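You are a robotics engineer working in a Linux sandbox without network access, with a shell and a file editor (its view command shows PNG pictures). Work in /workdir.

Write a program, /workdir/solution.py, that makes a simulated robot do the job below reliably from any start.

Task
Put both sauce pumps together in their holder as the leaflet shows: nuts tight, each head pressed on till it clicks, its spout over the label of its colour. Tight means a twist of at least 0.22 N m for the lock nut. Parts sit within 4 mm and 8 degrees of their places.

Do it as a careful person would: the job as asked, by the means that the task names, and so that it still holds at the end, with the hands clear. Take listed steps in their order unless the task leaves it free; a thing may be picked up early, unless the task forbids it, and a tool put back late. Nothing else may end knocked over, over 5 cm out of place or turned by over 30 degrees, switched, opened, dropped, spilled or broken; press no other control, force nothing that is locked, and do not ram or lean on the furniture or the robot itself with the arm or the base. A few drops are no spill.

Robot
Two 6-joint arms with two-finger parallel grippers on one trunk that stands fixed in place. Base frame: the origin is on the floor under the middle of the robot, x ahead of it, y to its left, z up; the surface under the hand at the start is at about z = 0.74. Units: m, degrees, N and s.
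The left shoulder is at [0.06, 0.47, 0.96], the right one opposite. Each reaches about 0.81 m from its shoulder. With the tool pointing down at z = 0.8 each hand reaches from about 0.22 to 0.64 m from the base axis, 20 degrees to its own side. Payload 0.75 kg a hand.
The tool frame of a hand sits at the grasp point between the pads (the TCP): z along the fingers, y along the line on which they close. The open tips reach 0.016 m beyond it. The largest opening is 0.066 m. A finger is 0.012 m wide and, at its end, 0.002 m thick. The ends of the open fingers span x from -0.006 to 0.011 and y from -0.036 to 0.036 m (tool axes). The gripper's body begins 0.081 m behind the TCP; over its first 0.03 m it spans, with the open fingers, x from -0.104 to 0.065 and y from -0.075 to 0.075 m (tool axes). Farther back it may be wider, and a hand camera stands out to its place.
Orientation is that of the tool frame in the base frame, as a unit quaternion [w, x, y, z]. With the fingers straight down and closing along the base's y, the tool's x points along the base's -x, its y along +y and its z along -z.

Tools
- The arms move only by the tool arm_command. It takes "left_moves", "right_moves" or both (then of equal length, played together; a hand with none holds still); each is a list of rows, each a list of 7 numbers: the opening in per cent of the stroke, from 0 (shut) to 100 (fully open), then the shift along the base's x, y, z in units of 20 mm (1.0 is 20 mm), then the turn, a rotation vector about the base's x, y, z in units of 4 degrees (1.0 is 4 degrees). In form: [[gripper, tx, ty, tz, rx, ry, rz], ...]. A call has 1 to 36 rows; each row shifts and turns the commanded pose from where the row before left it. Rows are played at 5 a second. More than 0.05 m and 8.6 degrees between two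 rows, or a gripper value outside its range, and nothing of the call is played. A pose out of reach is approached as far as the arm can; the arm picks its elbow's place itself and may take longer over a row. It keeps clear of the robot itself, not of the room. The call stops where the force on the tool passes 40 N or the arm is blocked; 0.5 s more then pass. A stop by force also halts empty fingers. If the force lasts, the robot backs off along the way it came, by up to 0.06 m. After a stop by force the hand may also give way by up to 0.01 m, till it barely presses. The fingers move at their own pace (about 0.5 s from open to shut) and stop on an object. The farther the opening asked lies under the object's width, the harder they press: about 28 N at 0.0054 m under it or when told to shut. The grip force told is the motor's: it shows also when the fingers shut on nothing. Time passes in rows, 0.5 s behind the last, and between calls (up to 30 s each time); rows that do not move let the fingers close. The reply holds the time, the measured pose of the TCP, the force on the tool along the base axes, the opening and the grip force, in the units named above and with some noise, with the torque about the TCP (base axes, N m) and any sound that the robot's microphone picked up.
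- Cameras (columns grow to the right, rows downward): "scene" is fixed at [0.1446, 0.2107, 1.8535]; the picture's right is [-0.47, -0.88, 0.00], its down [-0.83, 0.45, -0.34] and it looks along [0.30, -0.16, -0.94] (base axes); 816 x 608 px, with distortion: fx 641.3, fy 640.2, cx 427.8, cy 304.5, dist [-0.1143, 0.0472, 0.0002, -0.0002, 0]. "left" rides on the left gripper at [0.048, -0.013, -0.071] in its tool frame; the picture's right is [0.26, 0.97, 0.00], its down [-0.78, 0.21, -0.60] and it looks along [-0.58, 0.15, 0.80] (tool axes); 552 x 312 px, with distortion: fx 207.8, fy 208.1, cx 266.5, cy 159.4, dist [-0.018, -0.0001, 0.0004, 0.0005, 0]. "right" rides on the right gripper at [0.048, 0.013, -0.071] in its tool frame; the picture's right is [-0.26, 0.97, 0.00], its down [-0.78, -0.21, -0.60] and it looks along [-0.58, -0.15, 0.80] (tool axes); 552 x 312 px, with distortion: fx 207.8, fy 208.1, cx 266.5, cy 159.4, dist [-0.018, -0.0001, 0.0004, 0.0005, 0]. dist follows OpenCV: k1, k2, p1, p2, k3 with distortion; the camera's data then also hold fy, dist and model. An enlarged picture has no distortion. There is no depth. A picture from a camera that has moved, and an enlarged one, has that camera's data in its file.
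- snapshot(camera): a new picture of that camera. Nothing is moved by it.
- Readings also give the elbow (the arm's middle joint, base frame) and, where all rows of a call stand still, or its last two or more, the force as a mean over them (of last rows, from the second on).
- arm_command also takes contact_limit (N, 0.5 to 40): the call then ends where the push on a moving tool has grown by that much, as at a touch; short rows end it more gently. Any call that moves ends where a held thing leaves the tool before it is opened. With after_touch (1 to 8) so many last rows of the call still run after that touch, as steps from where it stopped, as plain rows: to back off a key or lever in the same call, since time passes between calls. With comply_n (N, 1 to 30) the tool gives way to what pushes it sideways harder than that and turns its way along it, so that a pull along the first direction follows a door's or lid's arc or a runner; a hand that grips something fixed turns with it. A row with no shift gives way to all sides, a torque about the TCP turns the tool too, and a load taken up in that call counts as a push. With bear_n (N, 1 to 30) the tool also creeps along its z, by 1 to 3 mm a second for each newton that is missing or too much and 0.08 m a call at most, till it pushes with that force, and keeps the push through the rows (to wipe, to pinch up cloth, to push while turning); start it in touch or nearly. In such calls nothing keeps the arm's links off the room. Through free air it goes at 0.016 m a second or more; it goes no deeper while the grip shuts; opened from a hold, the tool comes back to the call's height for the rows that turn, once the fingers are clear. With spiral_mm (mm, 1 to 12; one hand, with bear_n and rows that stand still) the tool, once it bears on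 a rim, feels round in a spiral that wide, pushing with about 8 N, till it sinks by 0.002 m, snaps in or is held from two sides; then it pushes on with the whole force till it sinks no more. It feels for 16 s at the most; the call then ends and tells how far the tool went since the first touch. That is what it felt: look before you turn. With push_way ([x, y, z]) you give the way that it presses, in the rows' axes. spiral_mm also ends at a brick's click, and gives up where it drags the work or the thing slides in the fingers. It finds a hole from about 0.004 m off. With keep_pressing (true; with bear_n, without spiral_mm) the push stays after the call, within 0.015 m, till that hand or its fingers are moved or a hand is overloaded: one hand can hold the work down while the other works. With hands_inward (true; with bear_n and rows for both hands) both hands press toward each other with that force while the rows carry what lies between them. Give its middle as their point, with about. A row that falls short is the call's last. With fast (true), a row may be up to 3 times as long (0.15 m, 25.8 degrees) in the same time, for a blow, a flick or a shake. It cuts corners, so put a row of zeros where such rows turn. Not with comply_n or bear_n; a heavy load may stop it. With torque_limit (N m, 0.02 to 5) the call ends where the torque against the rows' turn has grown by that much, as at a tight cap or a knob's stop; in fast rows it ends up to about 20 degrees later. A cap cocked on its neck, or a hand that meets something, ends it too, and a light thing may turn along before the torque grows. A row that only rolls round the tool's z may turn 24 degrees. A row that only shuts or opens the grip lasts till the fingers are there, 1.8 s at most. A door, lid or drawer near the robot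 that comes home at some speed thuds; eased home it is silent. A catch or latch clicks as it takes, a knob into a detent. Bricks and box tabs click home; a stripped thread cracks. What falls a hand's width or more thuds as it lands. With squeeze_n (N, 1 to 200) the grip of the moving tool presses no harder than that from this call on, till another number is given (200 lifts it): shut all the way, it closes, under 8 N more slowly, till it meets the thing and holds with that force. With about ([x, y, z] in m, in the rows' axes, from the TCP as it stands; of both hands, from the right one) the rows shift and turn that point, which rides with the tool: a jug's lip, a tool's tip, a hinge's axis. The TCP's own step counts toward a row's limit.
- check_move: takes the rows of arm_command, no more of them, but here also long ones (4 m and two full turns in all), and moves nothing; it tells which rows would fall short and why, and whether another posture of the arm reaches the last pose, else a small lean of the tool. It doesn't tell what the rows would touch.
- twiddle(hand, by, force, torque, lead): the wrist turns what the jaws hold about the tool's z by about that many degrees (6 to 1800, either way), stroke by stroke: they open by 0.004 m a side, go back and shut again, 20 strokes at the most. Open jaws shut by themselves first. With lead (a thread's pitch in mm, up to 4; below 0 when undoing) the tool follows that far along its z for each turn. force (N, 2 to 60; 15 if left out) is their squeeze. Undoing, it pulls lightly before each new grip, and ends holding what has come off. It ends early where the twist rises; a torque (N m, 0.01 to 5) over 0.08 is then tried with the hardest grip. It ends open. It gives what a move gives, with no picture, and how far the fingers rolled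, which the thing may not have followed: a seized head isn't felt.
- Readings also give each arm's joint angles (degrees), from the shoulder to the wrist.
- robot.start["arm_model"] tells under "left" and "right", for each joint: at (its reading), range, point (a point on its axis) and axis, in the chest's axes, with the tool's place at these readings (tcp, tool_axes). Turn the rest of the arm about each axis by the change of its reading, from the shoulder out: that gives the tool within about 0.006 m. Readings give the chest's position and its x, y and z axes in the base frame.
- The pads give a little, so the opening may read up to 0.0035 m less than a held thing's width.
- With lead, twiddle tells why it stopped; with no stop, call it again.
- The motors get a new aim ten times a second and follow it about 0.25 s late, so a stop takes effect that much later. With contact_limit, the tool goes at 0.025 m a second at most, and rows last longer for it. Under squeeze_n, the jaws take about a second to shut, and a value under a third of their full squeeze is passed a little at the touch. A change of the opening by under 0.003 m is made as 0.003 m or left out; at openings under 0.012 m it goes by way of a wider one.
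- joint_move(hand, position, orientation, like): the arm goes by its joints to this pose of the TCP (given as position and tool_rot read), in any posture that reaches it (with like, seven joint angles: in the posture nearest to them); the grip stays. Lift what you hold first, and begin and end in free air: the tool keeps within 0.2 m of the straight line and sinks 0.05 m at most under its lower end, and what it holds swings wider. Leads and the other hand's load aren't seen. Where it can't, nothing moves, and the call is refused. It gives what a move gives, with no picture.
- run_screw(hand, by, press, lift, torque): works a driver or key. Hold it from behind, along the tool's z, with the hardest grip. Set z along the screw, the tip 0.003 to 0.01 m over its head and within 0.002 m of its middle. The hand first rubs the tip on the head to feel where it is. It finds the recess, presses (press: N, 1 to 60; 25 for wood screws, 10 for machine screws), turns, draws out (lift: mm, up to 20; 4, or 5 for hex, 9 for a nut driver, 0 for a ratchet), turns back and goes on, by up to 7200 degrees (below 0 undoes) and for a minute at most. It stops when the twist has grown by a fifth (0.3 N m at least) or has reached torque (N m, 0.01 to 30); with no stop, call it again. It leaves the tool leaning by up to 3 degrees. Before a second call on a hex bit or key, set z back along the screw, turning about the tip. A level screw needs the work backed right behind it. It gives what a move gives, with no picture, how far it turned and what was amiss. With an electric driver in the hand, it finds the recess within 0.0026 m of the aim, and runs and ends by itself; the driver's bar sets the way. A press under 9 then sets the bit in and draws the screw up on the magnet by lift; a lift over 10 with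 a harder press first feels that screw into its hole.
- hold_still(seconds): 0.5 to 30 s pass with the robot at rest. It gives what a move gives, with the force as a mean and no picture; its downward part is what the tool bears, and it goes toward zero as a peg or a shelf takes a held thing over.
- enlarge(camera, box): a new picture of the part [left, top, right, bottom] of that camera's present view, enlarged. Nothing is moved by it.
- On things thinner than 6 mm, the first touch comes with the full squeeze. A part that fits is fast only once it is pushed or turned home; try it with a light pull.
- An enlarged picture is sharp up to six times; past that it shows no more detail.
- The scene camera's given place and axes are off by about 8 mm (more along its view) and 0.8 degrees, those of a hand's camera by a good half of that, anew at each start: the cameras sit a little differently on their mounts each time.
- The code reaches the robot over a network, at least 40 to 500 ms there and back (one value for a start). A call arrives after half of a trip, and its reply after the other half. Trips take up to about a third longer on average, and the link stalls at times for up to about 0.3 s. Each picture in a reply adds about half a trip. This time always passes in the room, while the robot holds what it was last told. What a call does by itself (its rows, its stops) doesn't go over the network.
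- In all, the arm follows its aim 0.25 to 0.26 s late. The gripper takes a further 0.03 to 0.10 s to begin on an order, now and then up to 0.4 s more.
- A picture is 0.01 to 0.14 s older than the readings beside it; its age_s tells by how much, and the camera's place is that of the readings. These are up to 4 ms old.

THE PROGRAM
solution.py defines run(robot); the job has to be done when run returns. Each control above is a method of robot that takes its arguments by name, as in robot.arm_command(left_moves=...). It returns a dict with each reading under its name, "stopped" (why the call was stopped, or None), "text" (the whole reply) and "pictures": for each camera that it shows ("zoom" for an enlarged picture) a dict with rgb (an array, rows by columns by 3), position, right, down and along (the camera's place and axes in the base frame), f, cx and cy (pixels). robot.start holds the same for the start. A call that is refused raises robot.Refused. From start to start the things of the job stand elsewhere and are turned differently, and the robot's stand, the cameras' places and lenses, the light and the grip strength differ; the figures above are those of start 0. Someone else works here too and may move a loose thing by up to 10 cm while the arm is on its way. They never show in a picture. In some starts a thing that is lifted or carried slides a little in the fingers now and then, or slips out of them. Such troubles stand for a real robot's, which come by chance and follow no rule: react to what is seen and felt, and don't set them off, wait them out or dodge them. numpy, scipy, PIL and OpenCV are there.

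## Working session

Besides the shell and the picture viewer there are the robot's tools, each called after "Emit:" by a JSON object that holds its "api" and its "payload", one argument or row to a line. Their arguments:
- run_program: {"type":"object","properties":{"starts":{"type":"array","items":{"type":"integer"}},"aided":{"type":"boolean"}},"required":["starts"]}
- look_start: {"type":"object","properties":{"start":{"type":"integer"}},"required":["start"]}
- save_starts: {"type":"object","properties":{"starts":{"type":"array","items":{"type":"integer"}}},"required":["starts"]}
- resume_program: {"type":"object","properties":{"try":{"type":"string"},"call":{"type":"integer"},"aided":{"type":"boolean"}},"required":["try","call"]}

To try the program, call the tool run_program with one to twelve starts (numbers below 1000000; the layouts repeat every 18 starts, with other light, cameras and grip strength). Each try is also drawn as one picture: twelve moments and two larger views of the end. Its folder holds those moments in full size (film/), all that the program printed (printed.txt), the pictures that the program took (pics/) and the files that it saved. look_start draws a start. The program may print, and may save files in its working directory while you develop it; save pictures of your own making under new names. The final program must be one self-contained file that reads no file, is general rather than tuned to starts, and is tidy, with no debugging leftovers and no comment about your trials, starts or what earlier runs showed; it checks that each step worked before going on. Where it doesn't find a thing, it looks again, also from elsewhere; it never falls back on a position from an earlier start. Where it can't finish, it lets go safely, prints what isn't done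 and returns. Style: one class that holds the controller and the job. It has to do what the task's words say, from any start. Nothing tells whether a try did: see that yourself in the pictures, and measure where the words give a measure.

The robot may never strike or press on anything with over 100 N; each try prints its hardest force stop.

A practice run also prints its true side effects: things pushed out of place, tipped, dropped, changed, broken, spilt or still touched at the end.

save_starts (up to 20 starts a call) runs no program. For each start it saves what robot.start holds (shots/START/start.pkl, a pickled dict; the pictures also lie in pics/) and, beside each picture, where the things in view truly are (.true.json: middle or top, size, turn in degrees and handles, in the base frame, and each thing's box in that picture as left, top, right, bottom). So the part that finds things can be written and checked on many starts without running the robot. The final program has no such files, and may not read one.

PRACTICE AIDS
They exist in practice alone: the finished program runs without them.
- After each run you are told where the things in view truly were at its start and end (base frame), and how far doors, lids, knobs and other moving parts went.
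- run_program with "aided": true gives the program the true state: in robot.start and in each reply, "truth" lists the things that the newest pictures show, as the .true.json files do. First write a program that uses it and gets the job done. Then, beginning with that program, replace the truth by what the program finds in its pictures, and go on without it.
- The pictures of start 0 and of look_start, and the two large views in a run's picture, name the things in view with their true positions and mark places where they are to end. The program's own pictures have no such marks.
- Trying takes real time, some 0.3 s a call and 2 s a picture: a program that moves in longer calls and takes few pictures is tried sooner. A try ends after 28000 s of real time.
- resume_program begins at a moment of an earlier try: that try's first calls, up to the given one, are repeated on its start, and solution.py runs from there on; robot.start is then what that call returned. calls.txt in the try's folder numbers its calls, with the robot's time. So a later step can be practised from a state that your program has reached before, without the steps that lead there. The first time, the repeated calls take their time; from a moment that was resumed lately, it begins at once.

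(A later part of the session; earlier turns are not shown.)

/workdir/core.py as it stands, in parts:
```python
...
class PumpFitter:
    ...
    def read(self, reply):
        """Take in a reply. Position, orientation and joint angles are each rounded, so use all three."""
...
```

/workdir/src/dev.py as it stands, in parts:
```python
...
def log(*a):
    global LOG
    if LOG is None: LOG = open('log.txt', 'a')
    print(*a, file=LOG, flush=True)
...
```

```bash
cd /workdir && python3 - <<'E'
import glob,re,numpy as np
for run in ('035','039'):
    S={}
    for d in sorted(glob.glob('runs/%s_*'%run)):
        L=open(d+'/log.txt').read().split('\n'); spilt=set()
        for i,l in enumerate(L):
            if l.startswith('SPILL'): spilt.add(re.match(r'SPILL ([a-z ]+?) \[',l)[1])
            m=re.match(r'   look \d+ . ([a-z ]+) ([\d.]+) n',l)
            if m and i+1<len(L) and 'colour' in L[i+1] and m[1] not in spilt: S.setdefault(m[1],[]).append(float(m[2]))
    print(run,{k:(len(v),min(v),round(float(np.median(v)),2)) for k,v in S.items()})
E
for s in 9 6 3; do echo "== $s"; sed -n '/mark red_head/,/mark nut/p' runs/039_start$s/log.txt | grep -v "score 0.[0-5]\|examine \[0.[0-4]\|meeting 0" | cut -c1-150 | head -34; done
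```

```text
035 {'jar': (55, 0.4, 0.84), 'cover': (51, 0.45, 0.88), 'barrel': (48, 0.76, 0.83), 'ball': (48, 0.84, 0.98), 'spring': (48, 0.75, 0.83), 'plunger': (52, 0.26, 0.91), 'nut': (48, 0.77, 0.89), 'collar': (49, 0.35, 0.95), 'yellow head': (24, 0.68, 0.85), 'red head': (24, 0.79, 0.85)}
039 {'red head': (16, 0.74, 0.81), 'nut': (9, 0.23, 0.77), 'plunger': (8, 0.86, 0.89), 'yellow head': (9, 0.26, 0.86), 'collar': (8, 0.88, 0.94), 'spring': (19, 0.66, 0.82), 'barrel': (8, 0.71, 0.79)}
== 9
== mark red_head call 116 t 309 15:40:52 cpu 53 rss 259
  hold cost 0.9 right
   look 118 r nut 0.23 n69 s2.6  T[-49 -21 -0 y-91 t0 z0.745]
      colour 0.00
TROUBLE the nut is not where it was
nut [0.97 0.97 0.98] colour 0.95 score 0.97 [ 406.47 -326.49  744.94] True 0
nut [0.97 0.96 0.99] colour 0.95 score 0.97 [ 406.95 -327.08  743.67] False 1
nut [0.98 0.96 0.99] colour 0.95 score 0.97 [ 404.64 -325.8   744.98] False 1
nut [0.97 0.96 0.99] colour 0.94 score 0.97 [ 409.29 -328.37  742.37] False 2
nut [0.98 0.99] colour 0.94 score 0.98 [ 403.46 -327.79  744.44] False 1
nut [0.97 0.96 0.98] colour 0.95 score 0.97 [ 406.69 -324.85  744.47] False 1
nut [0.65 0.69 0.68] colour 0.94 score 0.67 [ 407.15 -327.01  768.24] False 179
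nut [0.65 0.68 0.67] colour 0.94 score 0.67 [ 409.64 -327.8   766.58] False 179
nut [0.75 0.68 0.73] colour 0.94 score 0.72 [ 402.9  -321.85  775.42] False 168
nut [0.65 0.69] colour 0.94 score 0.67 [ 407.88 -329.36  767.17] False 179
nut [0.75 0.69 0.73] colour 0.94 score 0.72 [ 404.81 -320.48  774.56] False 169
nut [0.57 0.67 0.63] colour 0.94 score 0.62 [ 421.09 -328.01  764.14] False 94
  examine [0.87 0.81] [ 406.7  -325.92  744.85] 0 T[-3 -4 -0 y-91 t0 z0.745]
  examine [0.87 0.86] [ 407.18 -326.06  744.79] 3 T[-3 -4 -0 y-91 t0 z0.745]
  examine [0.56 0.6 ] [ 406.31 -326.43  769.06] 178 T[-3 -4 0 y-91 t0 z0.745]
  examine [0.87 0.81] [ 406.7  -325.92  744.85] 0 T[-3 -4 -0 y-91 t0 z0.745]
  examine [0.87 0.86] [ 407.18 -326.06  744.79] 3 T[-3 -4 -0 y-91 t0 z0.745]
  examine [0.56 0.6 ] [ 406.31 -326.43  769.06] 178 T[-3 -4 0 y-91 t0 z0.745]
  hold cost 1.2 right
   look 144 r nut 0.81 n64 s1.6 [ 1.4 -1.7  0.1 -0.  -0.1  0. ] T[-4 -2 -0 y-91 t0 z0.745]
      colour 0.89
   look 146 r nut 0.77 n70 s1.4 [ 0.  -0.2  0.  -0.  -0.1  0. ] T[-4 -2 -0 y-91 t0 z0.745]
      colour 0.44
  shut 0.0499 28.0 [-0.19  0.28  0.02 -0.03  0.23  0.06]
SPILL nut [ 384.68 -332.5   829.7 ] h 0.09
TROUBLE dropped on purpose
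nut [0.98 0.98 0.99 0.99 0.97] colour 0.85 score 0.98 [ 379.85 -331.24  744.78] True 0
nut [1.   0.99 0.97 0.99 0.97] colour 0.85 score 0.99 [ 380.83 -332.2   740.95] False 1
nut [0.99 0.99 0.99 0.97] colour 0.88 score 0.98 [ 379.58 -330.6   742.32] False 1
== 6
== mark red_head call 158 t 418 15:46:27 cpu 90 rss 259
  hold cost 0.3 right
   look 160 r nut 0.73 n70 s3.3 [ 4.   4.2 -0.   0.1 -0.   0. ] T[-6 74 -0 y-90 t0 z0.745]
      colour 0.89
   look 162 r nut 0.70 n69 s1.5 [ 0.1  0.2  0.   0.1 -0.   0. ] T[-6 74 -0 y-90 t0 z0.745]
      colour 0.87
  shut 0.0499 26.8 [ 0.37  0.19  0.47  0.27 -0.27  0.03]
SPILL nut [ 463.78 -397.08  842.8 ] h 0.10
TROUBLE dropped on purpose
nut [0.95 0.92 0.9  0.96] colour 0.73 score 0.93 [ 458.74 -398.24  744.8 ] True 0
nut [0.97 0.93 0.91 0.96] colour 0.75 score 0.94 [ 460.24 -398.4   741.77] False 2
nut [0.95 0.92 0.9  0.96] colour 0.75 score 0.93 [ 458.13 -397.13  742.69] False 2
nut [0.97 0.93 0.9  0.96] colour 0.76 score 0.94 [ 458.35 -399.38  742.3 ] False 2
nut [0.97 0.93 0.9  0.96] colour 0.74 score 0.94 [ 459.86 -396.25  742.37] False 3
nut [0.58 0.7  0.69 0.74] colour 0.75 score 0.68 [ 459.52 -398.01  767.62] False 177
nut [0.58 0.7  0.69 0.74] colour 0.76 score 0.68 [ 462.2  -399.83  765.83] False 177
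nut [0.55 0.69 0.7  0.74] colour 0.73 score 0.67 [ 456.83 -399.12  768.76] False 176
nut [0.57 0.7  0.69 0.74] colour 0.75 score 0.67 [ 462.31 -397.06  766.63] False 177
nut [0.55 0.68 0.68 0.73] colour 0.74 score 0.66 [ 458.21 -394.8   769.25] False 174
nut [0.53 0.47 0.63 0.76] colour 0.76 score 0.60 [ 470.42 -393.17  757.9 ] False 82
  examine [0.81 0.71] [ 458.69 -397.63  744.53] 0 T[-8 85 -0 y-90 t0 z0.745]
  examine [0.79 0.68] [ 459.12 -397.49  743.04] 3 T[-7 84 1 y-90 t0 z0.745]
  examine [0.63 0.54] [ 458.92 -397.42  767.28] 179 T[-8 84 2 y-90 t0 z0.745]
  examine [0.81 0.71] [ 458.69 -397.63  744.53] 0 T[-8 85 -0 y-90 t0 z0.745]
  examine [0.79 0.68] [ 459.12 -397.49  743.04] 3 T[-7 84 1 y-90 t0 z0.745]
  examine [0.63 0.54] [ 458.92 -397.42  767.28] 179 T[-8 84 2 y-90 t0 z0.745]
  hold cost 0.4 right
   look 198 r nut 0.75 n70 s2.5 [ 2.6  3.4  0.   0.1 -0.   0. ] T[-10 81 -0 y-90 t0 z0.745]
      colour 0.89
   look 200 r nut 0.70 n70 s1.4 [ 0.1  0.3  0.   0.1 -0.   0. ] T[-10 81 -0 y-90 t0 z0.745]
      colour 0.89
TROUBLE the nut is not where it was
nut [0.9  0.93 0.93 0.95 0.93 0.93] colour 0.92 score 0.93 [ 460.   -398.59  744.6 ] True 0
nut [0.91 0.94 0.94 0.95 0.93 0.96] colour 0.96 score 0.95 [ 462.67 -400.3   739.03] False 2
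== 3
== mark red_head call 117 t 314 15:42:48 cpu 67 rss 260
  hold cost 0.4 right
   look 119 r nut 0.80 n71 s1.2 [-0.4  1.6  0.   0.   0.   0. ] T[-1 -1 -0 y-90 t0 z0.745]
      colour 0.83
   look 121 r nut 0.79 n71 s0.7 [-0.   0.1  0.   0.   0.   0. ] T[-1 -1 -0 y-90 t0 z0.745]
      colour 0.15
  shut 0.0507 33.0 [ 0.23 -0.34  0.26  0.04  0.   -0.4 ]
SPILL nut [ 458.86 -271.79  836.15] h 0.10
TROUBLE dropped on purpose
nut [0.59 0.62 0.64 0.41 0.56 0.49] colour 0.79 score 0.60 [ 527.66 -273.54  748.79] False 11
nut [0.63 0.7  0.39 0.5  0.57] colour 0.85 score 0.60 [ 519.87 -268.36  753.51] False 12
nut [0.56 0.66 0.68 0.43 0.55 0.47] colour 0.75 score 0.61 [ 526.63 -276.77  749.46] False 12
nut [0.55 0.62 0.68 0.42 0.58 0.55 0.58] colour 0.79 score 0.61 [ 531.36 -274.13  746.86] False 12
nut [0.5  0.64 0.68 0.41 0.52 0.58] colour 0.87 score 0.60 [ 521.37 -265.02  754.51] False 14
nut [0.98 0.91 0.91 0.88 0.83 0.92] colour 0.86 score 0.93 [ 515.24 -261.13  770.24] False 91
nut [0.59 0.79 0.83 0.78 0.82 0.81] colour 0.82 score 0.81 [ 533.83 -282.55  767.91] False 91
  examine [0.6  0.91] [ 515.27 -261.18  770.94] 90 T[-2 -0 0 y-140 t90 z0.739]
  examine [0.76 0.7 ] [ 531.25 -280.04  770.49] 90 T[-2 -1 1 y-140 t90 z0.739]
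  hold cost 100.0 right
  hold cost 100.0 left
  meeting 34 cost 0.4
  spare hold right 3.187997324179088 [0.   0.   0.01] 25
   look 157 r nut 0.61 n91 s1.4 [-0.3 -1.   0.1 -0.2 -0.1  0. ] T[-2 1 0 y-140 t90 z0.739]
      colour 0.89
TROUBLE the nut is not where it was
nut [0.53 0.42 0.64 0.56 0.58 0.58 0.73] colour 0.87 score 0.63 [ 534.52 -277.33  745.03] True 0
nut [0.55 0.48 0.46 0.56 0.58 0.56 0.71] colour 0.94 score 0.60 [ 529.06 -271.73  745.08] True 0
nut [0.54 0.53 0.64 0.56 0.57 0.57 0.74] colour 0.86 score 0.63 [ 538.33 -275.89  744.97] True 0
nut [0.55 0.55 0.49 0.55 0.58 0.57 0.73] colour 0.86 score 0.61 [ 536.43 -268.    745.02] True 0
nut [0.59 0.59 0.66 0.66 0.74 0.63 0.72] colour 0.94 score 0.70 [ 533.27 -278.92  749.36] False 26
nut [0.54 0.46 0.6  0.72 0.68 0.65 0.66] colour 0.88 score 0.68 [ 521.8  -271.01  758.23] False 21
nut [0.61 0.56 0.68 0.56 0.57 0.62 0.78] colour 0.90 score 0.67 [ 540.23 -277.4   742.44] False 17
nut [0.6  0.   0.72 0.62 0.51 0.61 0.75] colour 0.93 score 0.68 [ 530.27 -274.7   750.36] False 18
nut [0.49 0.44 0.   0.66 0.57 0.52 0.64] colour 0.95 score 0.60 [ 531.84 -278.54  773.99] False 166
```

```bash
cd /workdir && ls && ls src old && wc src/*.py && cat ed.py ap.sh mk.sh
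```

```text
ap.sh
core.py
dims.py
ed.py
ends.py
fa.py
fb.pkl
fb.py
fc.py
fd.py
fe.pkl
fe.py
ff.py
fg.py
fh.py
fi.py
fin.py
fj.py
fk.py
job.py
kin.py
lib0.py
lint.py
m.sh
meas.py
mk.sh
mock.py
mock2.py
mont.py
old
pics
runs
s0.pkl
s21.pkl
shapes.py
shots
solution.py
src
start0
t1.py
t10.py
t11.py
t12.py
t13.py
t14.py
t15.py
t16.py
t17.py
t2.py
t3.py
t4.py
t5.py
t6.py
t7.py
t8.py
t9.py
v
vis.py
old:
cal1.py
cal2.py
cal3.py
fing.py
fing2.py
fr1.py
fr2.py
kin.py
lib0.py
shapes.py
solution_036.py
src_0130
src_029
src_029b
src_030
src_0310
src_032
src_035
src_036
vis.py

src:
a_geom.py
b_shapes.py
bn.py
c_vision.py
d_ctl.py
dev.py
dr.py
e2_job.py
e_job.py
f_run.py
fr.py
hv.py
pb.py
probe.py
sv.py
x.py
   189    842   5637 src/a_geom.py
   262   1889  12677 src/b_shapes.py
    38    187   1712 src/bn.py
   244   1686  12006 src/c_vision.py
   504   3420  26789 src/d_ctl.py
   114    914   7495 src/dev.py
    25    138   1407 src/dr.py
   778   5131  43910 src/e2_job.py
   189   1145  10352 src/e_job.py
     4      3     47 src/f_run.py
    28    166   1516 src/fr.py
    27    135   1431 src/hv.py
    14     41    483 src/pb.py
    12     78    560 src/probe.py
     5     26    331 src/sv.py
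     7     13    152 src/x.py
  2440  15814 126505 total
def sub(f,a,b,n=1):
    s=open(f).read(); assert s.count(a)>=1,(f,a); assert n!=1 or s.count(a)==1,(f,a,s.count(a)); open(f,'w').write(s.replace(a,b))
def cut(f,a,b,new):
    s=open(f).read(); i=s.index(a); j=s.index(b,i+1) if b else len(s); open(f,'w').write(s[:i]+new+s[j:])
A,B,C,D,E1,E2=['/workdir/src/'+x+'.py' for x in('a_geom','b_shapes','c_vision','d_ctl','e_job','e2_job')]
#!/bin/bash
cd /workdir; python3 -c "
import sys; sys.path.insert(0,'/workdir'); exec(open('/tmp/e1.py').read())" && ./mk.sh $1
#!/bin/bash
cd /workdir
if [ "$1" = final ]; then python3 fin.py
else cat src/a_geom.py src/b_shapes.py src/c_vision.py src/d_ctl.py src/e_job.py src/e2_job.py src/dev.py > core.py; cat core.py src/${1:-x}.py > solution.py; fi
python3 -c "import ast;ast.parse(open('solution.py').read())"
```

```bash
cd /workdir && cat src/a_geom.py src/b_shapes.py
```

```text
"""Put two sauce pumps together in their holder.

The hand cameras fit edge models of the parts. One Kalman filter holds the parts' poses together
with what is wrong in the arms' readings and in the cameras' mounts. The left hand sets in jars
and covers, the right hand everything else; a part that has fallen over goes from hand to hand.
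Lengths are in metres and angles in radians.
"""
from functools import lru_cache
from itertools import groupby, product
from types import SimpleNamespace as Record

import cv2
import numpy as np
from scipy.linalg import block_diag
from scipy.spatial.distance import cdist
from scipy.spatial.transform import Rotation

DEG = np.pi / 180
UP, UPRIGHT = np.array([0., 0., 1.]), np.eye(4)
JOINTS = [0, 1, 3, 4, 5, 6]
STIFFNESS, DROOP = np.array([43, 265, 255, 10.4, 37, 10.4]), .57
TABLE, TRAY = .74, .745
SEEN, CONFIRMED = .6, .7


# ---------------------------------------------------------------- geometry

def turn(vector):
    return Rotation.from_rotvec(vector).as_matrix()


def pose(p=(0, 0, 0), R=None, yaw=0.):
    T = np.eye(4)
    T[:3, :3] = turn(UP * yaw) if R is None else R
    T[:3, 3] = p
    return T


def inv(T):
    return pose(-T[:3, :3].T @ T[:3, 3], T[:3, :3].T)


def apply(T, P):
    return np.asarray(P, float) @ T[:3, :3].T + T[:3, 3]


def norm(v):
    return np.linalg.norm(v, axis=-1)


def unit(v):
    return v / np.maximum(norm(v), 1e-12)[..., None]


def wrap(angle, period=2 * np.pi):
    return (angle + period / 2) % period - period / 2


def heading(angle):
    return np.stack([np.cos(angle), np.sin(angle), 0 * angle], -1)


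def bearing(v):
    return np.arctan2(v[1], v[0])


def lean(T):
    """How far the frame's z is from upright."""
    return np.arccos(np.clip(T[2, 2], -1, 1))


def raised(T, height):
    return pose(UP * height) @ T


def backed(G, distance):
    """The tool pose G drawn back along its fingers."""
    return G @ pose(UP * -distance)


def small(step):
    """The motion made of the shift step[:3] and the turn step[3:]."""
    return pose(step[:3], turn(step[3:]))


def about(pivot, step):
    """The same, turning about pivot."""
    return pose(pivot) @ small(step) @ pose(-pivot)


def gap(T, F):
    """The shift and turn that take the frame F to T."""
    return np.r_[T[:3, 3] - F[:3, 3], Rotation.from_matrix(T[:3, :3] @ F[:3, :3].T).as_rotvec()]


def between(A, B, s):
    return about(A[:3, 3], s * gap(B, A)) @ A


def lever(T, pivot):
    """Takes a small motion in the frame T to the same motion in base axes about pivot."""
    R = T[:3, :3]
    return np.block([[R, np.cross(R.T, pivot - T[:3, 3]).T], [np.zeros((3, 3)), R]])


def aimed(point, yaw, tilt, depth=0.):
    """The tool pose that points down, tilted toward yaw, with point that far beyond its TCP."""
    R = turn(UP * yaw) @ turn([0, np.pi - tilt, 0])
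    return pose(np.asarray(point, float) - depth * R[:, 2], R)


def facing(G):
    """The yaw of such a tool pose."""
    return bearing(G[:3, 1]) - np.pi / 2


def eased(n):
    """n steps up to 1, short at both ends."""
    s = np.arange(1, n + 1) / n
    return s * s * (3 - 2 * s)


def widened(points, margin):
    return (points[:, None] + margin * np.r_[np.eye(3), -np.eye(3)]).reshape(-1, 3)


def best(options):
    """Of pairs of a cost and a choice, the cheapest choice."""
    return min(options, key=lambda option: option[0])[1]


# ---------------------------------------------------------------- the arms

def chain(arm, q):
    """The tool pose at the joint angles q, with a point on each joint's axis and the axes."""
    M, points, axes = np.eye(4), [], []
    for point, axis, R in zip(arm.points, arm.axes, turn(arm.axes * (q - arm.rest)[:, None])):
        points.append(apply(M, point))
        axes.append(M[:3, :3] @ axis)
        M = M @ pose(point - R @ point, R)
    return M @ arm.tool, np.array(points), np.array(axes)


def jacobian(points, axes, pivot):
    return np.c_[np.cross(axes, pivot - points), axes].T


def solve(arm, T, q):
    """Joint angles near q that give the tool pose T."""
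    for _ in range(20):
        F, points, axes = chain(arm, q)
        J, miss = jacobian(points, axes, F[:3, 3]), gap(T, F)
        if norm(miss) < 1e-6:
            break
        step = np.linalg.solve(J.T @ J + 1e-6 * np.eye(6), J.T @ miss)
        q = q + step / max(1, abs(step).max() / .3)
    return q


def loads(arm, q):
    """Roughly the torque of the arm's own weight on each joint."""
    T, points, axes = chain(arm, q)
    weights = ((points[1:3].mean(0), 8, 2), (points[[2, 4]].mean(0), 7, 4), (apply(T, [0, 0, -.11]), 9, 6))
    return sum(-w * jacobian(points, axes, at)[2] * (np.arange(6) < carriers) for at, w, carriers in weights)


def command(arm, q):
    """The pose to ask for so that the arm, drooping under its weight, gets to the joint angles q."""
    return chain(arm, q - DROOP * loads(arm, q) / STIFFNESS)[0]


def friction(arm, q):
    """By how much the command has to lead each joint before it moves."""
    return (np.array([.19, .47, .37, .2, .3, .24]) + .051 * abs(loads(arm, q)) * (np.arange(6) == 1)) * DEG


def stretch(arm, T):
    """How far the wrist is from the shoulder at the tool pose T."""
    return norm(apply(T, [0, 0, -.2]) - arm.points[1])


def wrist_bend(arm, T):
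    """The sines of how far the tool at T is bent down from the line of the forearm, and aside."""
    out = apply(T, [0, 0, -.2]) - arm.points[1]
    slope = np.arcsin(unit(out)[2]) - np.arccos(min(norm(out) / .606, 1))
    ahead = unit(out * [1, 1, 0])
    return np.array([ahead * np.sin(slope) - UP * np.cos(slope), np.cross(UP, ahead)]) @ T[:3, 2]


# ---------------------------------------------------------------- models of the parts
# A model is a list of pieces. Wires give edges: a sharp edge has no radius, a round rod shows two
# outlines. Solids hide what is behind them, bulk is only in the way. Spots have a known colour.

def wire(points, tangents, radius=0.):
    points = np.array(points, float)
    return [('wire', np.c_[points, unit(np.broadcast_to(tangents, points.shape)), np.full(len(points), radius)])]


def line(a, b, radius=0., spacing=.006):
    a, b = np.array(a, float), np.array(b, float)
    n = max(2, int(norm(b - a) / spacing))
    return wire(a + np.outer((np.arange(n) + .5) / n, b - a), b - a, radius)


def frame(x, y0, y1, z, shift=0., spacing=.006, trim=0., radius=0.):
    corners = np.array([(shift - x, y0, z), (shift + x, y0, z), (shift + x, y1, z), (shift - x, y1, z)])
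    sides = zip(corners, np.roll(corners, 1, 0))
    return sum((line(a + trim * unit(b - a), b - trim * unit(b - a), radius, spacing) for a, b in sides), [])


def square(half, z, shift=0., **options):
    return frame(half, -half, half, z, shift, **options)


def ring(radius, z, n=32):
    a = np.arange(n) * 2 * np.pi / n
    return wire(radius * heading(a) + UP * z, heading(a + np.pi / 2))


def block(x0, x1, y0, y1, z0, z1):
    return [('solid', np.c_[np.r_[np.eye(3), -np.eye(3)], [x1, y1, z1, -x0, -y0, -z0]])]


def rod(radius, z0, z1, spacing=.005):
    sides = np.c_[heading(np.arange(20) * np.pi / 10), np.full(20, .985 * radius)]
    outline = line(UP * z0, UP * z1, radius, spacing) if spacing else []
    return outline + [('solid', np.r_[sides, [[0, 0, 1, z1], [0, 0, -1, -z0]]])]


def spots(colour, radius, z, n=8):
    return [(colour, radius * heading(np.arange(n) * 2 * np.pi / n) + UP * z)]


def bulk(pieces):
    return [('bulk', data) for _, data in pieces]


def model(pieces, period=0., big=False, sunk=0., rough=.00015, plain=1., wiry=False):
    """The part looks the same after a turn of period; one without a period is round.

    A stand on the tray may hide it up to the height sunk. Its edges are true to about rough,
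    and the share plain of them can be made out. Of a wiry part only the outline counts."""
    def of(*kinds):
        return [data for kind, data in pieces if kind in kinds]
    wires = np.concatenate([np.zeros((0, 7)), *of('wire')])
    return Record(wires=wires, extent=norm(wires[:, :3]).max(initial=.016), solids=of('solid'), balls=of('ball'),
                  bulk=of('solid', 'bulk'), period=period, big=big, sunk=sunk, rough=rough, plain=plain, wiry=wiry,
                  spots=[piece for piece in pieces if piece[0] not in ('wire', 'solid', 'ball', 'bulk')])


def holder_model():
    pieces = frame(.122, -.0615, .0615, .095) + frame(.122, -.1155, -.0615, .012)
    pieces += frame(.122, -.1155, .0615, 0, spacing=.012) + block(-.122, .122, -.1155, .0615, 0, .012)
    pieces += block(-.122, .122, .047, .0615, 0, .095) + block(-.122, .122, -.0615, -.047, 0, .095)
    pieces += block(-.013, .013, -.06, .06, 0, .095)
    for side in (-1, 1):
        pieces += square(.047, .095, .06 * side) + block(*sorted((.107 * side, .122 * side)), -.06, .06, 0, .095)
        for y in (-.0615, .0615):
            pieces += line((.122 * side, y, .012), (.122 * side, y, .095), 0, .008)
    return model(pieces, 2 * np.pi, big=True, rough=.0003)


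def jar_model():
    pieces = square(.044, .1088, trim=.004, radius=.0013) + square(.0435, 0, trim=.005)
    pieces += block(-.047, .047, -.047, .047, .106, .1086)
    for corner in heading(np.arange(1, 8, 2) * np.pi / 4) * 2 ** .5:
        pieces += line(.0405 * corner + UP * .003, .0423 * corner + UP * .108, .003, .01)
    sides = np.c_[heading(np.arange(8) * np.pi / 4)[:, :2], [-.0164, -.0232] * 4, [.0435, .0603] * 4]
    pieces += [('solid', np.r_[sides, [[0, 0, 1, .108], [0, 0, -1, 0]]])]
    return model(pieces + spots('pale', .04, .11) + spots('pale', .04, .03), np.pi / 2, big=True, rough=.0003)


def cover_model():
    pieces = square(.0485, .012) + square(.0485, .0086) + block(-.0485, .0485, -.0485, .0485, .0086, .012)
    pieces += ring(.021, .03) + ring(.0176, .0307) + rod(.021, .012, .0303, .004) + block(-.041, .041, -.041, .041, 0, .01)
    return model(pieces + spots('pale', .038, .012), np.pi / 2, big=True, rough=.0002)


def head_model(colour):
    pieces = ring(.0193, .014) + ring(.0193, .0235) + ring(.0155, .0278) + ring(.013, 0, 24) + ring(.0055, 0, 12)
    pieces += rod(.0193, .014, .0235, .003) + rod(.0155, .0235, .0278, 0) + rod(.013, 0, .014, .003)
    pieces += line((.023, 0, .0188), (.066, 0, .017), .0049, .003) + line((.0805, 0, .012), (.0835, 0, .004), .0049, .003)
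    pieces += spots(colour, .012, .027) + [(colour, np.linspace((.025, 0, .018), (.075, 0, .016), 8))]
    return model(pieces + bulk(block(0, .075, -.005, .005, .012, .024) + block(.07, .088, -.005, .005, .002, .022)), 2 * np.pi)


@lru_cache
def spring_model(phase, held=False):
    """A spring as seen from near by, its wire beginning at the bearing phase.

    It stands over a peg or, when held, bends so that only its lowest turns are of use."""
    def point(t):
        return .0111 * heading(phase + 2 * np.pi * t) + UP * np.clip(.0075 * t - .00375, .0006, .059)[:, None]
    t = (np.arange(48 if held else 108) + .5) / 12
    pieces = wire(point(t), point(t + .01) - point(t), .00095) + ([] if held else rod(.009, 0, .025, 0))
    return model(pieces + bulk(rod(.012, 0, .06, 0)) + MODELS['spring'].spots, rough=.0002, plain=.87)


def finger_lines(width, side):
    """Corners of a finger's tip and the ways its four edges run back from there, in the tool frame."""
    tip = np.array([[-2.45, 0, 18.3], [7.35, 0, 18.3], [7.35, 2.4, 18.3], [-2.45, 2.4, 18.3]]) / 1000
    back = np.array([[-.358, .097, -1], [.193, .097, -1], [.193, .437, -1], [-.358, .437, -1]])
    return (tip + [0, width / 2, 0]) * [1, side, 1], back * [1, side, 1]


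def finger_hulls(width):
    """Corners of the convex pieces that make up the fingers."""
    hulls = []
    for side in (-1, 1):
        tip, back = finger_lines(width, side)
        knuckle = [(x, side * (width / 2 + y), z) for x, z in ((.0195, -.034), (.021, -.058)) for y in (.008, .036)]
        hulls += [np.r_[tip, tip + .075 * back], np.r_[knuckle, tip + .045 * back, tip + .075 * back]]
    return hulls


def fingers_model(width):
    pieces = []
    for side in (-1, 1):
        tip, back = finger_lines(width, side)
        pieces += line(tip[0], tip[1], 0, .0012)
        for i in (0, 2):
            pieces += line(tip[i] + .002 * back[i], tip[i] + .04 * back[i], 0, .002)
    return model(pieces)


MODELS = {
    'holder': holder_model(),
    'jar': jar_model(),
    'cover': cover_model(),
    'barrel': model(ring(.0205, .126) + ring(.0205, .117) + ring(.0125, .1257)
                    + rod(.016, .005, .117, .008) + rod(.013, 0, .005, 0) + rod(.0205, .117, .126, .003)
                    + spots('pale', .0175, .126) + spots('black', .004, .126), sunk=.016),
    'ball': model([('ball', (.008, .008))] + spots('orange', .003, .01) + bulk(rod(.008, 0, .016, 0))),
    'spring': model(ring(.012, .0595, 24) + ring(.012, .0005, 24) + rod(.012, .001, .059, .003)
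                    + spots('pale', .009, .04) + spots('pale', .009, .02), rough=.0004, wiry=True),
    'plunger': model(ring(.0125, .017, 20) + ring(.005, .1, 10) + rod(.0125, 0, .017, .004) + rod(.005, .017, .1)
                     + spots('pale', .009, .017) + [('pale', np.linspace(UP * .02, UP * .1, 8))], sunk=.01),
    'nut': model(ring(.0257, .025) + ring(.0057, .025, 12) + ring(.026, 0) + ring(.0215, 0) + rod(.026, 0, .025, .004)
                 + spots('black', .018, .025)),
    'collar': model(ring(.011, .0134, 24) + ring(.011, 0, 24) + ring(.0054, .0132, 12) + rod(.011, 0, .0134, .003)
                    + spots('green', .008, .014)),
    'red head': head_model('red'),
    'yellow head': head_model('yellow'),
}
LABELS = {x: np.array([(x + dx, -.062, z) for dx in np.linspace(-.03, .03, 7) for z in (.055, .065, .075)]) for x in (-.06, .06)}
DRIP_TRAY = model(frame(.122, -.1155, -.0615, .012) + line((-.122, -.1155, 0), (.122, -.1155, 0)))


def overturned(roll, pitch, middle, height):
    """The pose of a part that has turned over by so many degrees and has the middle of its axis at that height."""
    return pose(UP * height, turn([0, pitch * DEG, 0]) @ turn([roll * DEG, 0, 0])) @ pose(UP * -middle)


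@lru_cache
def rests(kind):
    """The poses in which a part may come to rest on the worktop."""
    head = [(180, 3, .019, .0095), (90, 10, .019, .0193), (-90, 10, .019, .0193)]
    falls = {'barrel': [(0, 87.7, .063, .0183)], 'spring': [(0, 90, .03, .012)], 'plunger': [(0, 95.2, .05, .0095)],
             'nut': [(180, 0, .0125, .0125), (0, 90, .0125, .026)], 'collar': [(0, 90, .0067, .011)],
             'red head': head, 'yellow head': head}
    return [UPRIGHT, raised(UPRIGHT, .003), *(overturned(*fall) for fall in falls.get(kind, ()))]


@lru_cache
def hand_points(width):
    """Points on the outside of a hand, in its tool frame."""
    points = []
    for side in (-1, 1):
        tip, back = finger_lines(width, side)
        for s in (0, .008, .016, .025, .035, .05, .065, .08):
            corners = tip + s * back
            points += [corners, (corners + np.roll(corners, 1, 0)) / 2]
    body = np.meshgrid(np.linspace(-.104, .04, 8), np.linspace(-.075, .075, 9), [-.081, -.11, -.15])
    camera = np.meshgrid([.045, .066], [-.023, 0, .023], [-.068, -.09])
    return np.concatenate(points + [np.stack(grid, -1).reshape(-1, 3) for grid in (body, camera)])


def hand_clearance(G, width, F, other_width):
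    """How near hands at G and F come to each other, less a margin that grows toward their wrists."""
    P, Q = hand_points(width), hand_points(other_width)
    return (cdist(apply(G, P), apply(F, Q)) - .12 * (.04 - P[:, 2:] - Q[:, 2])).min()


def shape_points(shape):
    return outline(shape, np.array([1., 0, 0]))[0]


def clearance(P, bodies):
    """Roughly how near the points come to the bodies, up to 0.05."""
    least = .05
    for shape, T in bodies:
        near = apply(inv(T), P[norm(P - T[:3, 3]) < shape.extent + .05])
        for planes in shape.bulk if len(near) else ():
            least = (near @ planes[:, :3].T - planes[:, 3]).max(1).min(initial=least)
    return least


def outline(shape, eye):
    """Points and tangents of the model's edges as seen from eye, all in its own frame."""
    P, D, r = shape.wires[:, :3], shape.wires[:, 3:6], shape.wires[:, 6:]
    for radius, z in shape.balls:
        view = unit(eye - UP * z)
        flat = unit(np.cross(view, [.3, .5, .1]))
        a = np.arange(16)[:, None] * np.pi / 16
        P, D = np.tile(UP * z, (16, 1)), flat * np.cos(a) + np.cross(view, flat) * np.sin(a)
        r = np.full((16, 1), radius)
    toward = eye - P - ((eye - P) * D).sum(1, keepdims=True) * D
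    k = np.minimum(r / np.maximum(norm(toward), 1e-6)[:, None], 1)
    middle, aside = P + r * k * unit(toward), r * np.sqrt(1 - k * k) * np.cross(D, unit(toward))
    thick = r[:, 0] > 0
    return np.r_[middle + aside, (middle - aside)[thick]], np.r_[D, D[thick]]


def hidden(shape, P, eye):
    """Which points lie behind the model's solids, all in its own frame."""
    covered = np.zeros(len(P), bool)
    for planes in shape.solids:
        a, b = (X @ planes[:, :3].T - planes[:, 3] + .0004 for X in (P, eye))
        s = a / np.where(a == b, 1, a - b)
        enter, leave = np.where((a > 0) & (b <= 0), s, 0).max(1), np.where((a <= 0) & (b > 0), s, 1).min(1)
        covered |= (enter < leave) & ~((a > 0) & (b > 0)).any(1)
    return covered


def unhidden(P, eye, bodies):
    keep = np.ones(len(P), bool)
    for shape, T in bodies:
        back = inv(T)
        keep[keep] = ~hidden(shape, apply(back, P[keep]), apply(back, eye))
    return keep


def in_the_way(shape, T, P, eye):
    """Whether the model at T hides any of the points."""
    ray = P.mean(0) - eye
    aside = T[:3, 3] - eye - ray * np.clip((T[:3, 3] - eye) @ ray / (ray @ ray), 0, 1)
    return norm(aside) < shape.extent + norm(P - P.mean(0)).max() and not unhidden(P, eye, [(shape, T)]).all()


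def edges(shape, T, eye, others=(), floor=-1.):
    """The edges of the model at T that show from eye, above the height floor in its own frame."""
    own_eye = apply(inv(T), eye)
    P, D = outline(shape, own_eye)
    keep = P[:, 2] >= floor
    if shape.wiry:
        keep &= (P[:, 2] < P[:, 2].max()) | (((own_eye - P) * P)[:, :2].sum(1) < 0)
    P, D = apply(T, P[keep]), D[keep] @ T[:3, :3].T
    keep = unhidden(P, eye, [(shape, T), *others])
    return P[keep], D[keep]
```

```bash
cd /workdir && cat src/c_vision.py
```

```text
# ---------------------------------------------------------------- pictures
# A view holds an undistorted picture, its lens, its camera's pose T and the pixels behind fingers.

def camera_pose(picture):
    axes = np.array([picture[key] for key in ('right', 'down', 'along')]).T
    return pose(picture['position'], Rotation.from_matrix(axes).as_matrix())


def new_view(picture):
    rgb = np.ascontiguousarray(picture['rgb'], np.float32)
    return Record(image=rgb, size=np.array(rgb.shape[1::-1]), f=picture['f'],
                  centre=np.array([picture['cx'], picture['cy']]) - .5, T=camera_pose(picture),
                  blind=bordered(np.zeros(rgb.shape[:2], np.uint8)), maps={})


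def bordered(blind):
    return np.pad(blind[2:-2, 2:-2], 2, constant_values=1)


def project(view, P):
    c = (P - view.T[:3, 3]) @ view.T[:3, :3]
    return view.centre + view.f * c[..., :2] / np.maximum(c[..., 2:], 1e-4)


def pixels(view, uv):
    """Rows and columns of the pixels uv. What lies outside the picture falls on its blind border."""
    return tuple(np.clip(uv[..., i] + .5, 0, view.size[i] - 1).astype(int) for i in (1, 0))


def shows(view, uv):
    return view.blind[pixels(view, uv)] == 0


def across(view, P, D):
    """Directions in the picture at right angles to the edges."""
    d = unit(project(view, P + 1e-4 * D) - project(view, P))
    return np.stack([d[..., 1], -d[..., 0]], -1)


def blank_out(view, corners, margin):
    """Mark the outline of a convex body as blind."""
    depth = apply(inv(view.T), corners)[:, 2]
    if depth.min() > .003:
        hull = cv2.convexHull(np.clip(project(view, corners), -2e4, 2e4).astype(np.int32))
        cv2.fillConvexPoly(view.blind, hull, 1)
        cv2.polylines(view.blind, [hull], True, 1, 3 + int(2 * margin * view.f / depth.max()))


def colour_map(view, name):
    """How well each pixel has the named colour, from 0 to 255."""
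    if name not in view.maps:
        hue, rich, bright = cv2.split(cv2.cvtColor(view.image / 255, cv2.COLOR_RGB2HSV))
        dark = bright < .42 * np.percentile(bright[view.blind == 0], 70)
        bands = {'red': (-20, 11, .55), 'orange': (9, 32, .62), 'yellow': (33, 62, .6), 'green': (85, 170, .35),
                 'blue': (-170, -125, .3)}
        masks = {key: ((hue - low) % 360 < high - low) & (rich > least) & (bright > .12)
                 for key, (low, high, least) in bands.items()}
        masks['pale'] = ~np.any(list(masks.values()), 0) & ~dark
        masks['black'] = dark
        view.maps.update({key: cv2.GaussianBlur(255 * mask.astype(np.uint8), (0, 0), 1) for key, mask in masks.items()})
    return view.maps[name]


def softened(view):
    """The view blurred till the wires of a distant spring run together."""
    return Record(**{**vars(view), 'image': cv2.GaussianBlur(view.image, (0, 0), 1.3), 'maps': {}})


def edge_maps(view, blur):
    """For each of 12 directions, how near each pixel is to an edge across that direction."""
    if blur not in view.maps:
        smooth = cv2.GaussianBlur(view.image, (0, 0), 1.)
        gx, gy = cv2.Sobel(smooth, -1, 1, 0) / 8, cv2.Sobel(smooth, -1, 0, 1) / 8
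        xx, xy, yy = (gx * gx).sum(2), (gx * gy).sum(2), (gy * gy).sum(2)
        angle, size = .5 * np.arctan2(2 * xy, xx - yy), np.sqrt(xx + yy)
        x, y = np.meshgrid(*[np.arange(n, dtype=np.float32) for n in view.size])
        c, s = np.cos(angle), np.sin(angle)
        crest = (size >= cv2.remap(size, x + c, y + s, 1)) & (size >= cv2.remap(size, x - c, y - s, 1))
        crest &= view.blind == 0
        floor = 2.5 * np.percentile(size, 35) + .5
        maps = np.zeros((12, *size.shape), np.uint8)
        for k in range(12):
            along = crest & (np.abs(np.cos(angle - k * np.pi / 12)) > .965)
            for level in (1, 2.5):
                far = cv2.distanceTransform((~(along & (size > level * floor))).astype(np.uint8), cv2.DIST_L2, 3)
                maps[k] += (127 * np.exp(-.5 * np.minimum(far / blur, 9) ** 2)).astype(np.uint8)
        view.maps[blur] = maps
    return view.maps[blur]


def agreement(view, uv, n, blur):
    """How well edges lie under the pixels uv, across the directions n, and which of these pixels show."""
    k = np.round(np.arctan2(n[..., 1], n[..., 0]) * 12 / np.pi).astype(int) % 12
    at = pixels(view, uv)
    seen = view.blind[at] == 0
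    return edge_maps(view, blur)[(k, *at)] * seen / 254, seen


def crossings(view, uv, n, reach):
    """Offsets and weights of the edges met along the directions n through the pixels uv."""
    s = np.arange(-reach - 3, reach + 3.1, .5)
    t = np.stack([-n[:, 1], n[:, 0]], 1)
    profile = 0
    for side in (-1.5, -.5, .5, 1.5):
        at = ((uv + side * t)[:, None] + s[:, None] * n[:, None]).astype(np.float32)
        profile = profile + cv2.remap(view.image, at, None, cv2.INTER_LINEAR, borderMode=cv2.BORDER_REPLICATE) / 4
    x = np.arange(-5, 6)
    kernel = x * np.exp(-.5 * (x / 1.6) ** 2)
    slope = norm(cv2.filter2D(profile, -1, (2 * kernel / (kernel @ x))[None]))
    a, b, c = slope[:, 4:-6], slope[:, 5:-5], slope[:, 6:-4]
    offset = s[5:-5] + .25 * np.clip((a - c) / np.minimum(a - 2 * b + c, -1e-6), -1, 1)
    floor = min(2.5 * np.percentile(slope, 25) + .5, 5.)
    weight = np.where((b >= a) & (b > c) & (b > floor), np.sqrt(b / (b + 8 * floor)), 0)
    return offset, weight * shows(view, uv[:, None] + s[5:-5, None] * n[:, None])


def flow(view, P, pivot):
    """How the pixels of the points P move with a shift and a turn about pivot."""
    c = apply(inv(view.T), P)
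    g = np.concatenate([np.tile(np.eye(2), (len(P), 1, 1)), -c[:, :2, None] / c[:, 2:, None]], 2)
    g = view.f / c[:, 2:, None] * g @ view.T[:3, :3].T
    return np.concatenate([g, np.cross((P - pivot)[:, None], g)], 2)


def settle(view, trace, pivot, spread, step, widths):
    """Draw the edges given by trace(motion) onto those of the picture, beginning at step.

    spread is the covariance of the shift and turn about pivot before this picture."""
    prior = np.linalg.inv(spread)
    for width in widths:
        P, D = trace(about(pivot, step))
        keep = shows(view, project(view, P))
        if keep.sum() < 8:
            return None
        P, D = P[keep], D[keep]
        n = across(view, P, D)
        J = np.einsum('ni,nij->nj', n, flow(view, P, pivot + step[:3]))
        offset, weight = crossings(view, project(view, P), n, np.ceil(2.5 * width + 1))
        change, trust = np.zeros(6), min(1., 40 / len(J)) / width ** 2
        for _ in range(6):
            miss = offset - (J @ change)[:, None]
            w = weight * np.exp(-.5 * (miss / width) ** 2)
            w /= w.sum(1, keepdims=True) + .12
            H = trust * J.T * w.sum(1) @ J + prior
            change = change + np.linalg.solve(H, trust * J.T @ (w * miss).sum(1) - prior @ (step + change))
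        step = step + change
    near = (weight * np.exp(-.5 * (miss / (1.2 * width)) ** 2)).max(1)
    return Record(step=step, spread=np.linalg.inv(H), count=len(J), support=np.minimum(near / .45, 1).mean(),
                  surprise=np.sqrt(step @ prior @ step))


def fit(view, trace, pivot, spread):
    """Try many placings within spread, settle the likeliest few and give the best of them."""
    P, D = trace(np.eye(4))
    keep = shows(view, project(view, P))
    if keep.sum() < 8:
        return None
    thin = slice(None, None, 1 + keep.sum() // 150)
    P, D = P[keep][thin], D[keep][thin]
    uv, n, J = project(view, P), across(view, P, D), flow(view, P, pivot)
    root, chance = np.linalg.cholesky(spread), np.random.default_rng(0)
    blur = 2. if np.sqrt(((J @ root) ** 2).sum(2).mean()) < 8 else 4.
    draws = np.r_[np.zeros((1, 6)), 1.3 * chance.standard_normal((2500, 6))]
    for scatter in (.35, .12, 0):
        value, seen = agreement(view, uv + np.einsum('nij,kj->kni', J @ root, draws), n, blur)
        merit = (value + .25 * ~seen).mean(1) - .004 * (draws ** 2).sum(1)
        draws = draws[np.argsort(-merit)[:40]]
        if scatter:
            draws = np.r_[draws, np.repeat(draws, 20, 0) + scatter * chance.standard_normal((800, 6))]
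    starts = []
    for step in draws @ root.T:
        if len(starts) < 3 and all(norm(J @ (step - other)).mean() > blur for other in starts):
            starts.append(step)
    results = [settle(view, trace, pivot, spread, step, (blur, 1.5, 1., .7)) for step in starts]
    return max(filter(None, results), key=lambda r: r.support - .004 * r.surprise ** 2, default=None)


def area_round(T):
    """The area into which a thing that stood at T may have been moved."""
    x, y = T[:2, 3]
    return x - .13, x + .13, y - .13, y + .13


def scan(views, shape, area, z, others=(), rest=UPRIGHT):
    """Poses in area (x0, x1, y0, y1) where the model, resting that way, suits the views, best first."""
    views = [softened(view) for view in views] if shape.wiry else views
    spacing, blur = (.005, 4.) if shape.big else (.002, 2.)
    yaws = np.arange(0, shape.period or DEG, 7.5 * DEG) if abs(rest[2, 2]) > .5 else np.arange(0, 360, 5) * DEG
    patches = colours(shape, rest)
    side = 26 * spacing
    tile = np.arange(spacing - side, side, 2 * spacing) / 2
    tile = np.stack(np.meshgrid(tile, tile, [0.]), -1).reshape(-1, 3)
    found = np.zeros((0, 5))
    for x in np.arange(area[0], area[1], side) + side / 2:
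        for y in np.arange(area[2], area[3], side) + side / 2:
            middle = np.array([x, y, z])
            near = [view for view in views if shows(view, project(view, middle + tile[::45] + UP * .02)).mean() > .3]
            near = sorted(near, key=lambda view: norm(view.T[:3, 3] - middle))[:5]
            poses = [pose(middle, yaw=yaw) @ rest for yaw in yaws]
            shifts = tile[np.max([tinted(near, patches[:1], T, tile) for T in poses[::6]], 0) > .45]
            if near and len(shifts):
                merits = np.array([matched(near, shape, T, shifts, others, blur) * tinted(near, patches, T, shifts) ** .5
                                   for T in poses])
                found = np.r_[found, np.c_[merits.max(0), middle + shifts, yaws[merits.argmax(0)]]]
    guesses = []
    while len(found) and len(guesses) < 10:
        merit, *place, yaw = found[found[:, 0].argmax()]
        guesses.append((merit, pose(place, yaw=yaw) @ rest))
        found = found[norm(found[:, 1:4] - place) > 8 * spacing]
    return guesses


def colours(shape, T):
    """The model's spots that count at T. Those that mark a hole in its top show only while it stands."""
    return shape.spots if lean(T) < 45 * DEG else [spot for spot in shape.spots if spot[0] == shape.spots[0][0]]


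def tinted(views, patches, T, shifts=np.zeros((1, 3))):
    """For each shift of the model, the share of its spots that have their colour in the views."""
    good, count = np.zeros(len(shifts)) + 1e-9, 0
    for view in views:
        for colour, points in patches:
            uv = project(view, apply(T, points) + shifts[:, None])
            seen = shows(view, uv)
            good, count = good + (colour_map(view, colour)[pixels(view, uv)] * seen).sum(1) / 255, count + seen.sum(1)
    return good / (count + 1) if patches else good + 1


def matched(views, shape, T, shifts=np.zeros((1, 3)), others=(), blur=2., unseen=0.):
    """For each shift of the model, the share of its edges that the views bear out."""
    good, count = np.zeros(len(shifts)), 0
    for view in views:
        P, D = edges(shape, T, view.T[:3, 3], others, shape.sunk - 1e-6)
        thin = slice(None, None, 1 + len(P) // 80)
        P, D = P[thin], D[thin]
        if len(P):
            value, seen = agreement(view, project(view, P + shifts[:, None]), across(view, P, D), blur)
            good, count = good + value.sum(1) / len(P), count + seen.mean(1)
    return (good + .3 * unseen) / (count + .3)


def on_tray(views, shape, T):
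    """Whether the model at T plainly stands on a tray: the trays are blue."""
    return tinted(views, spots('blue', .058 if shape.big else .037, 0, 16), T)[0] > .45
```

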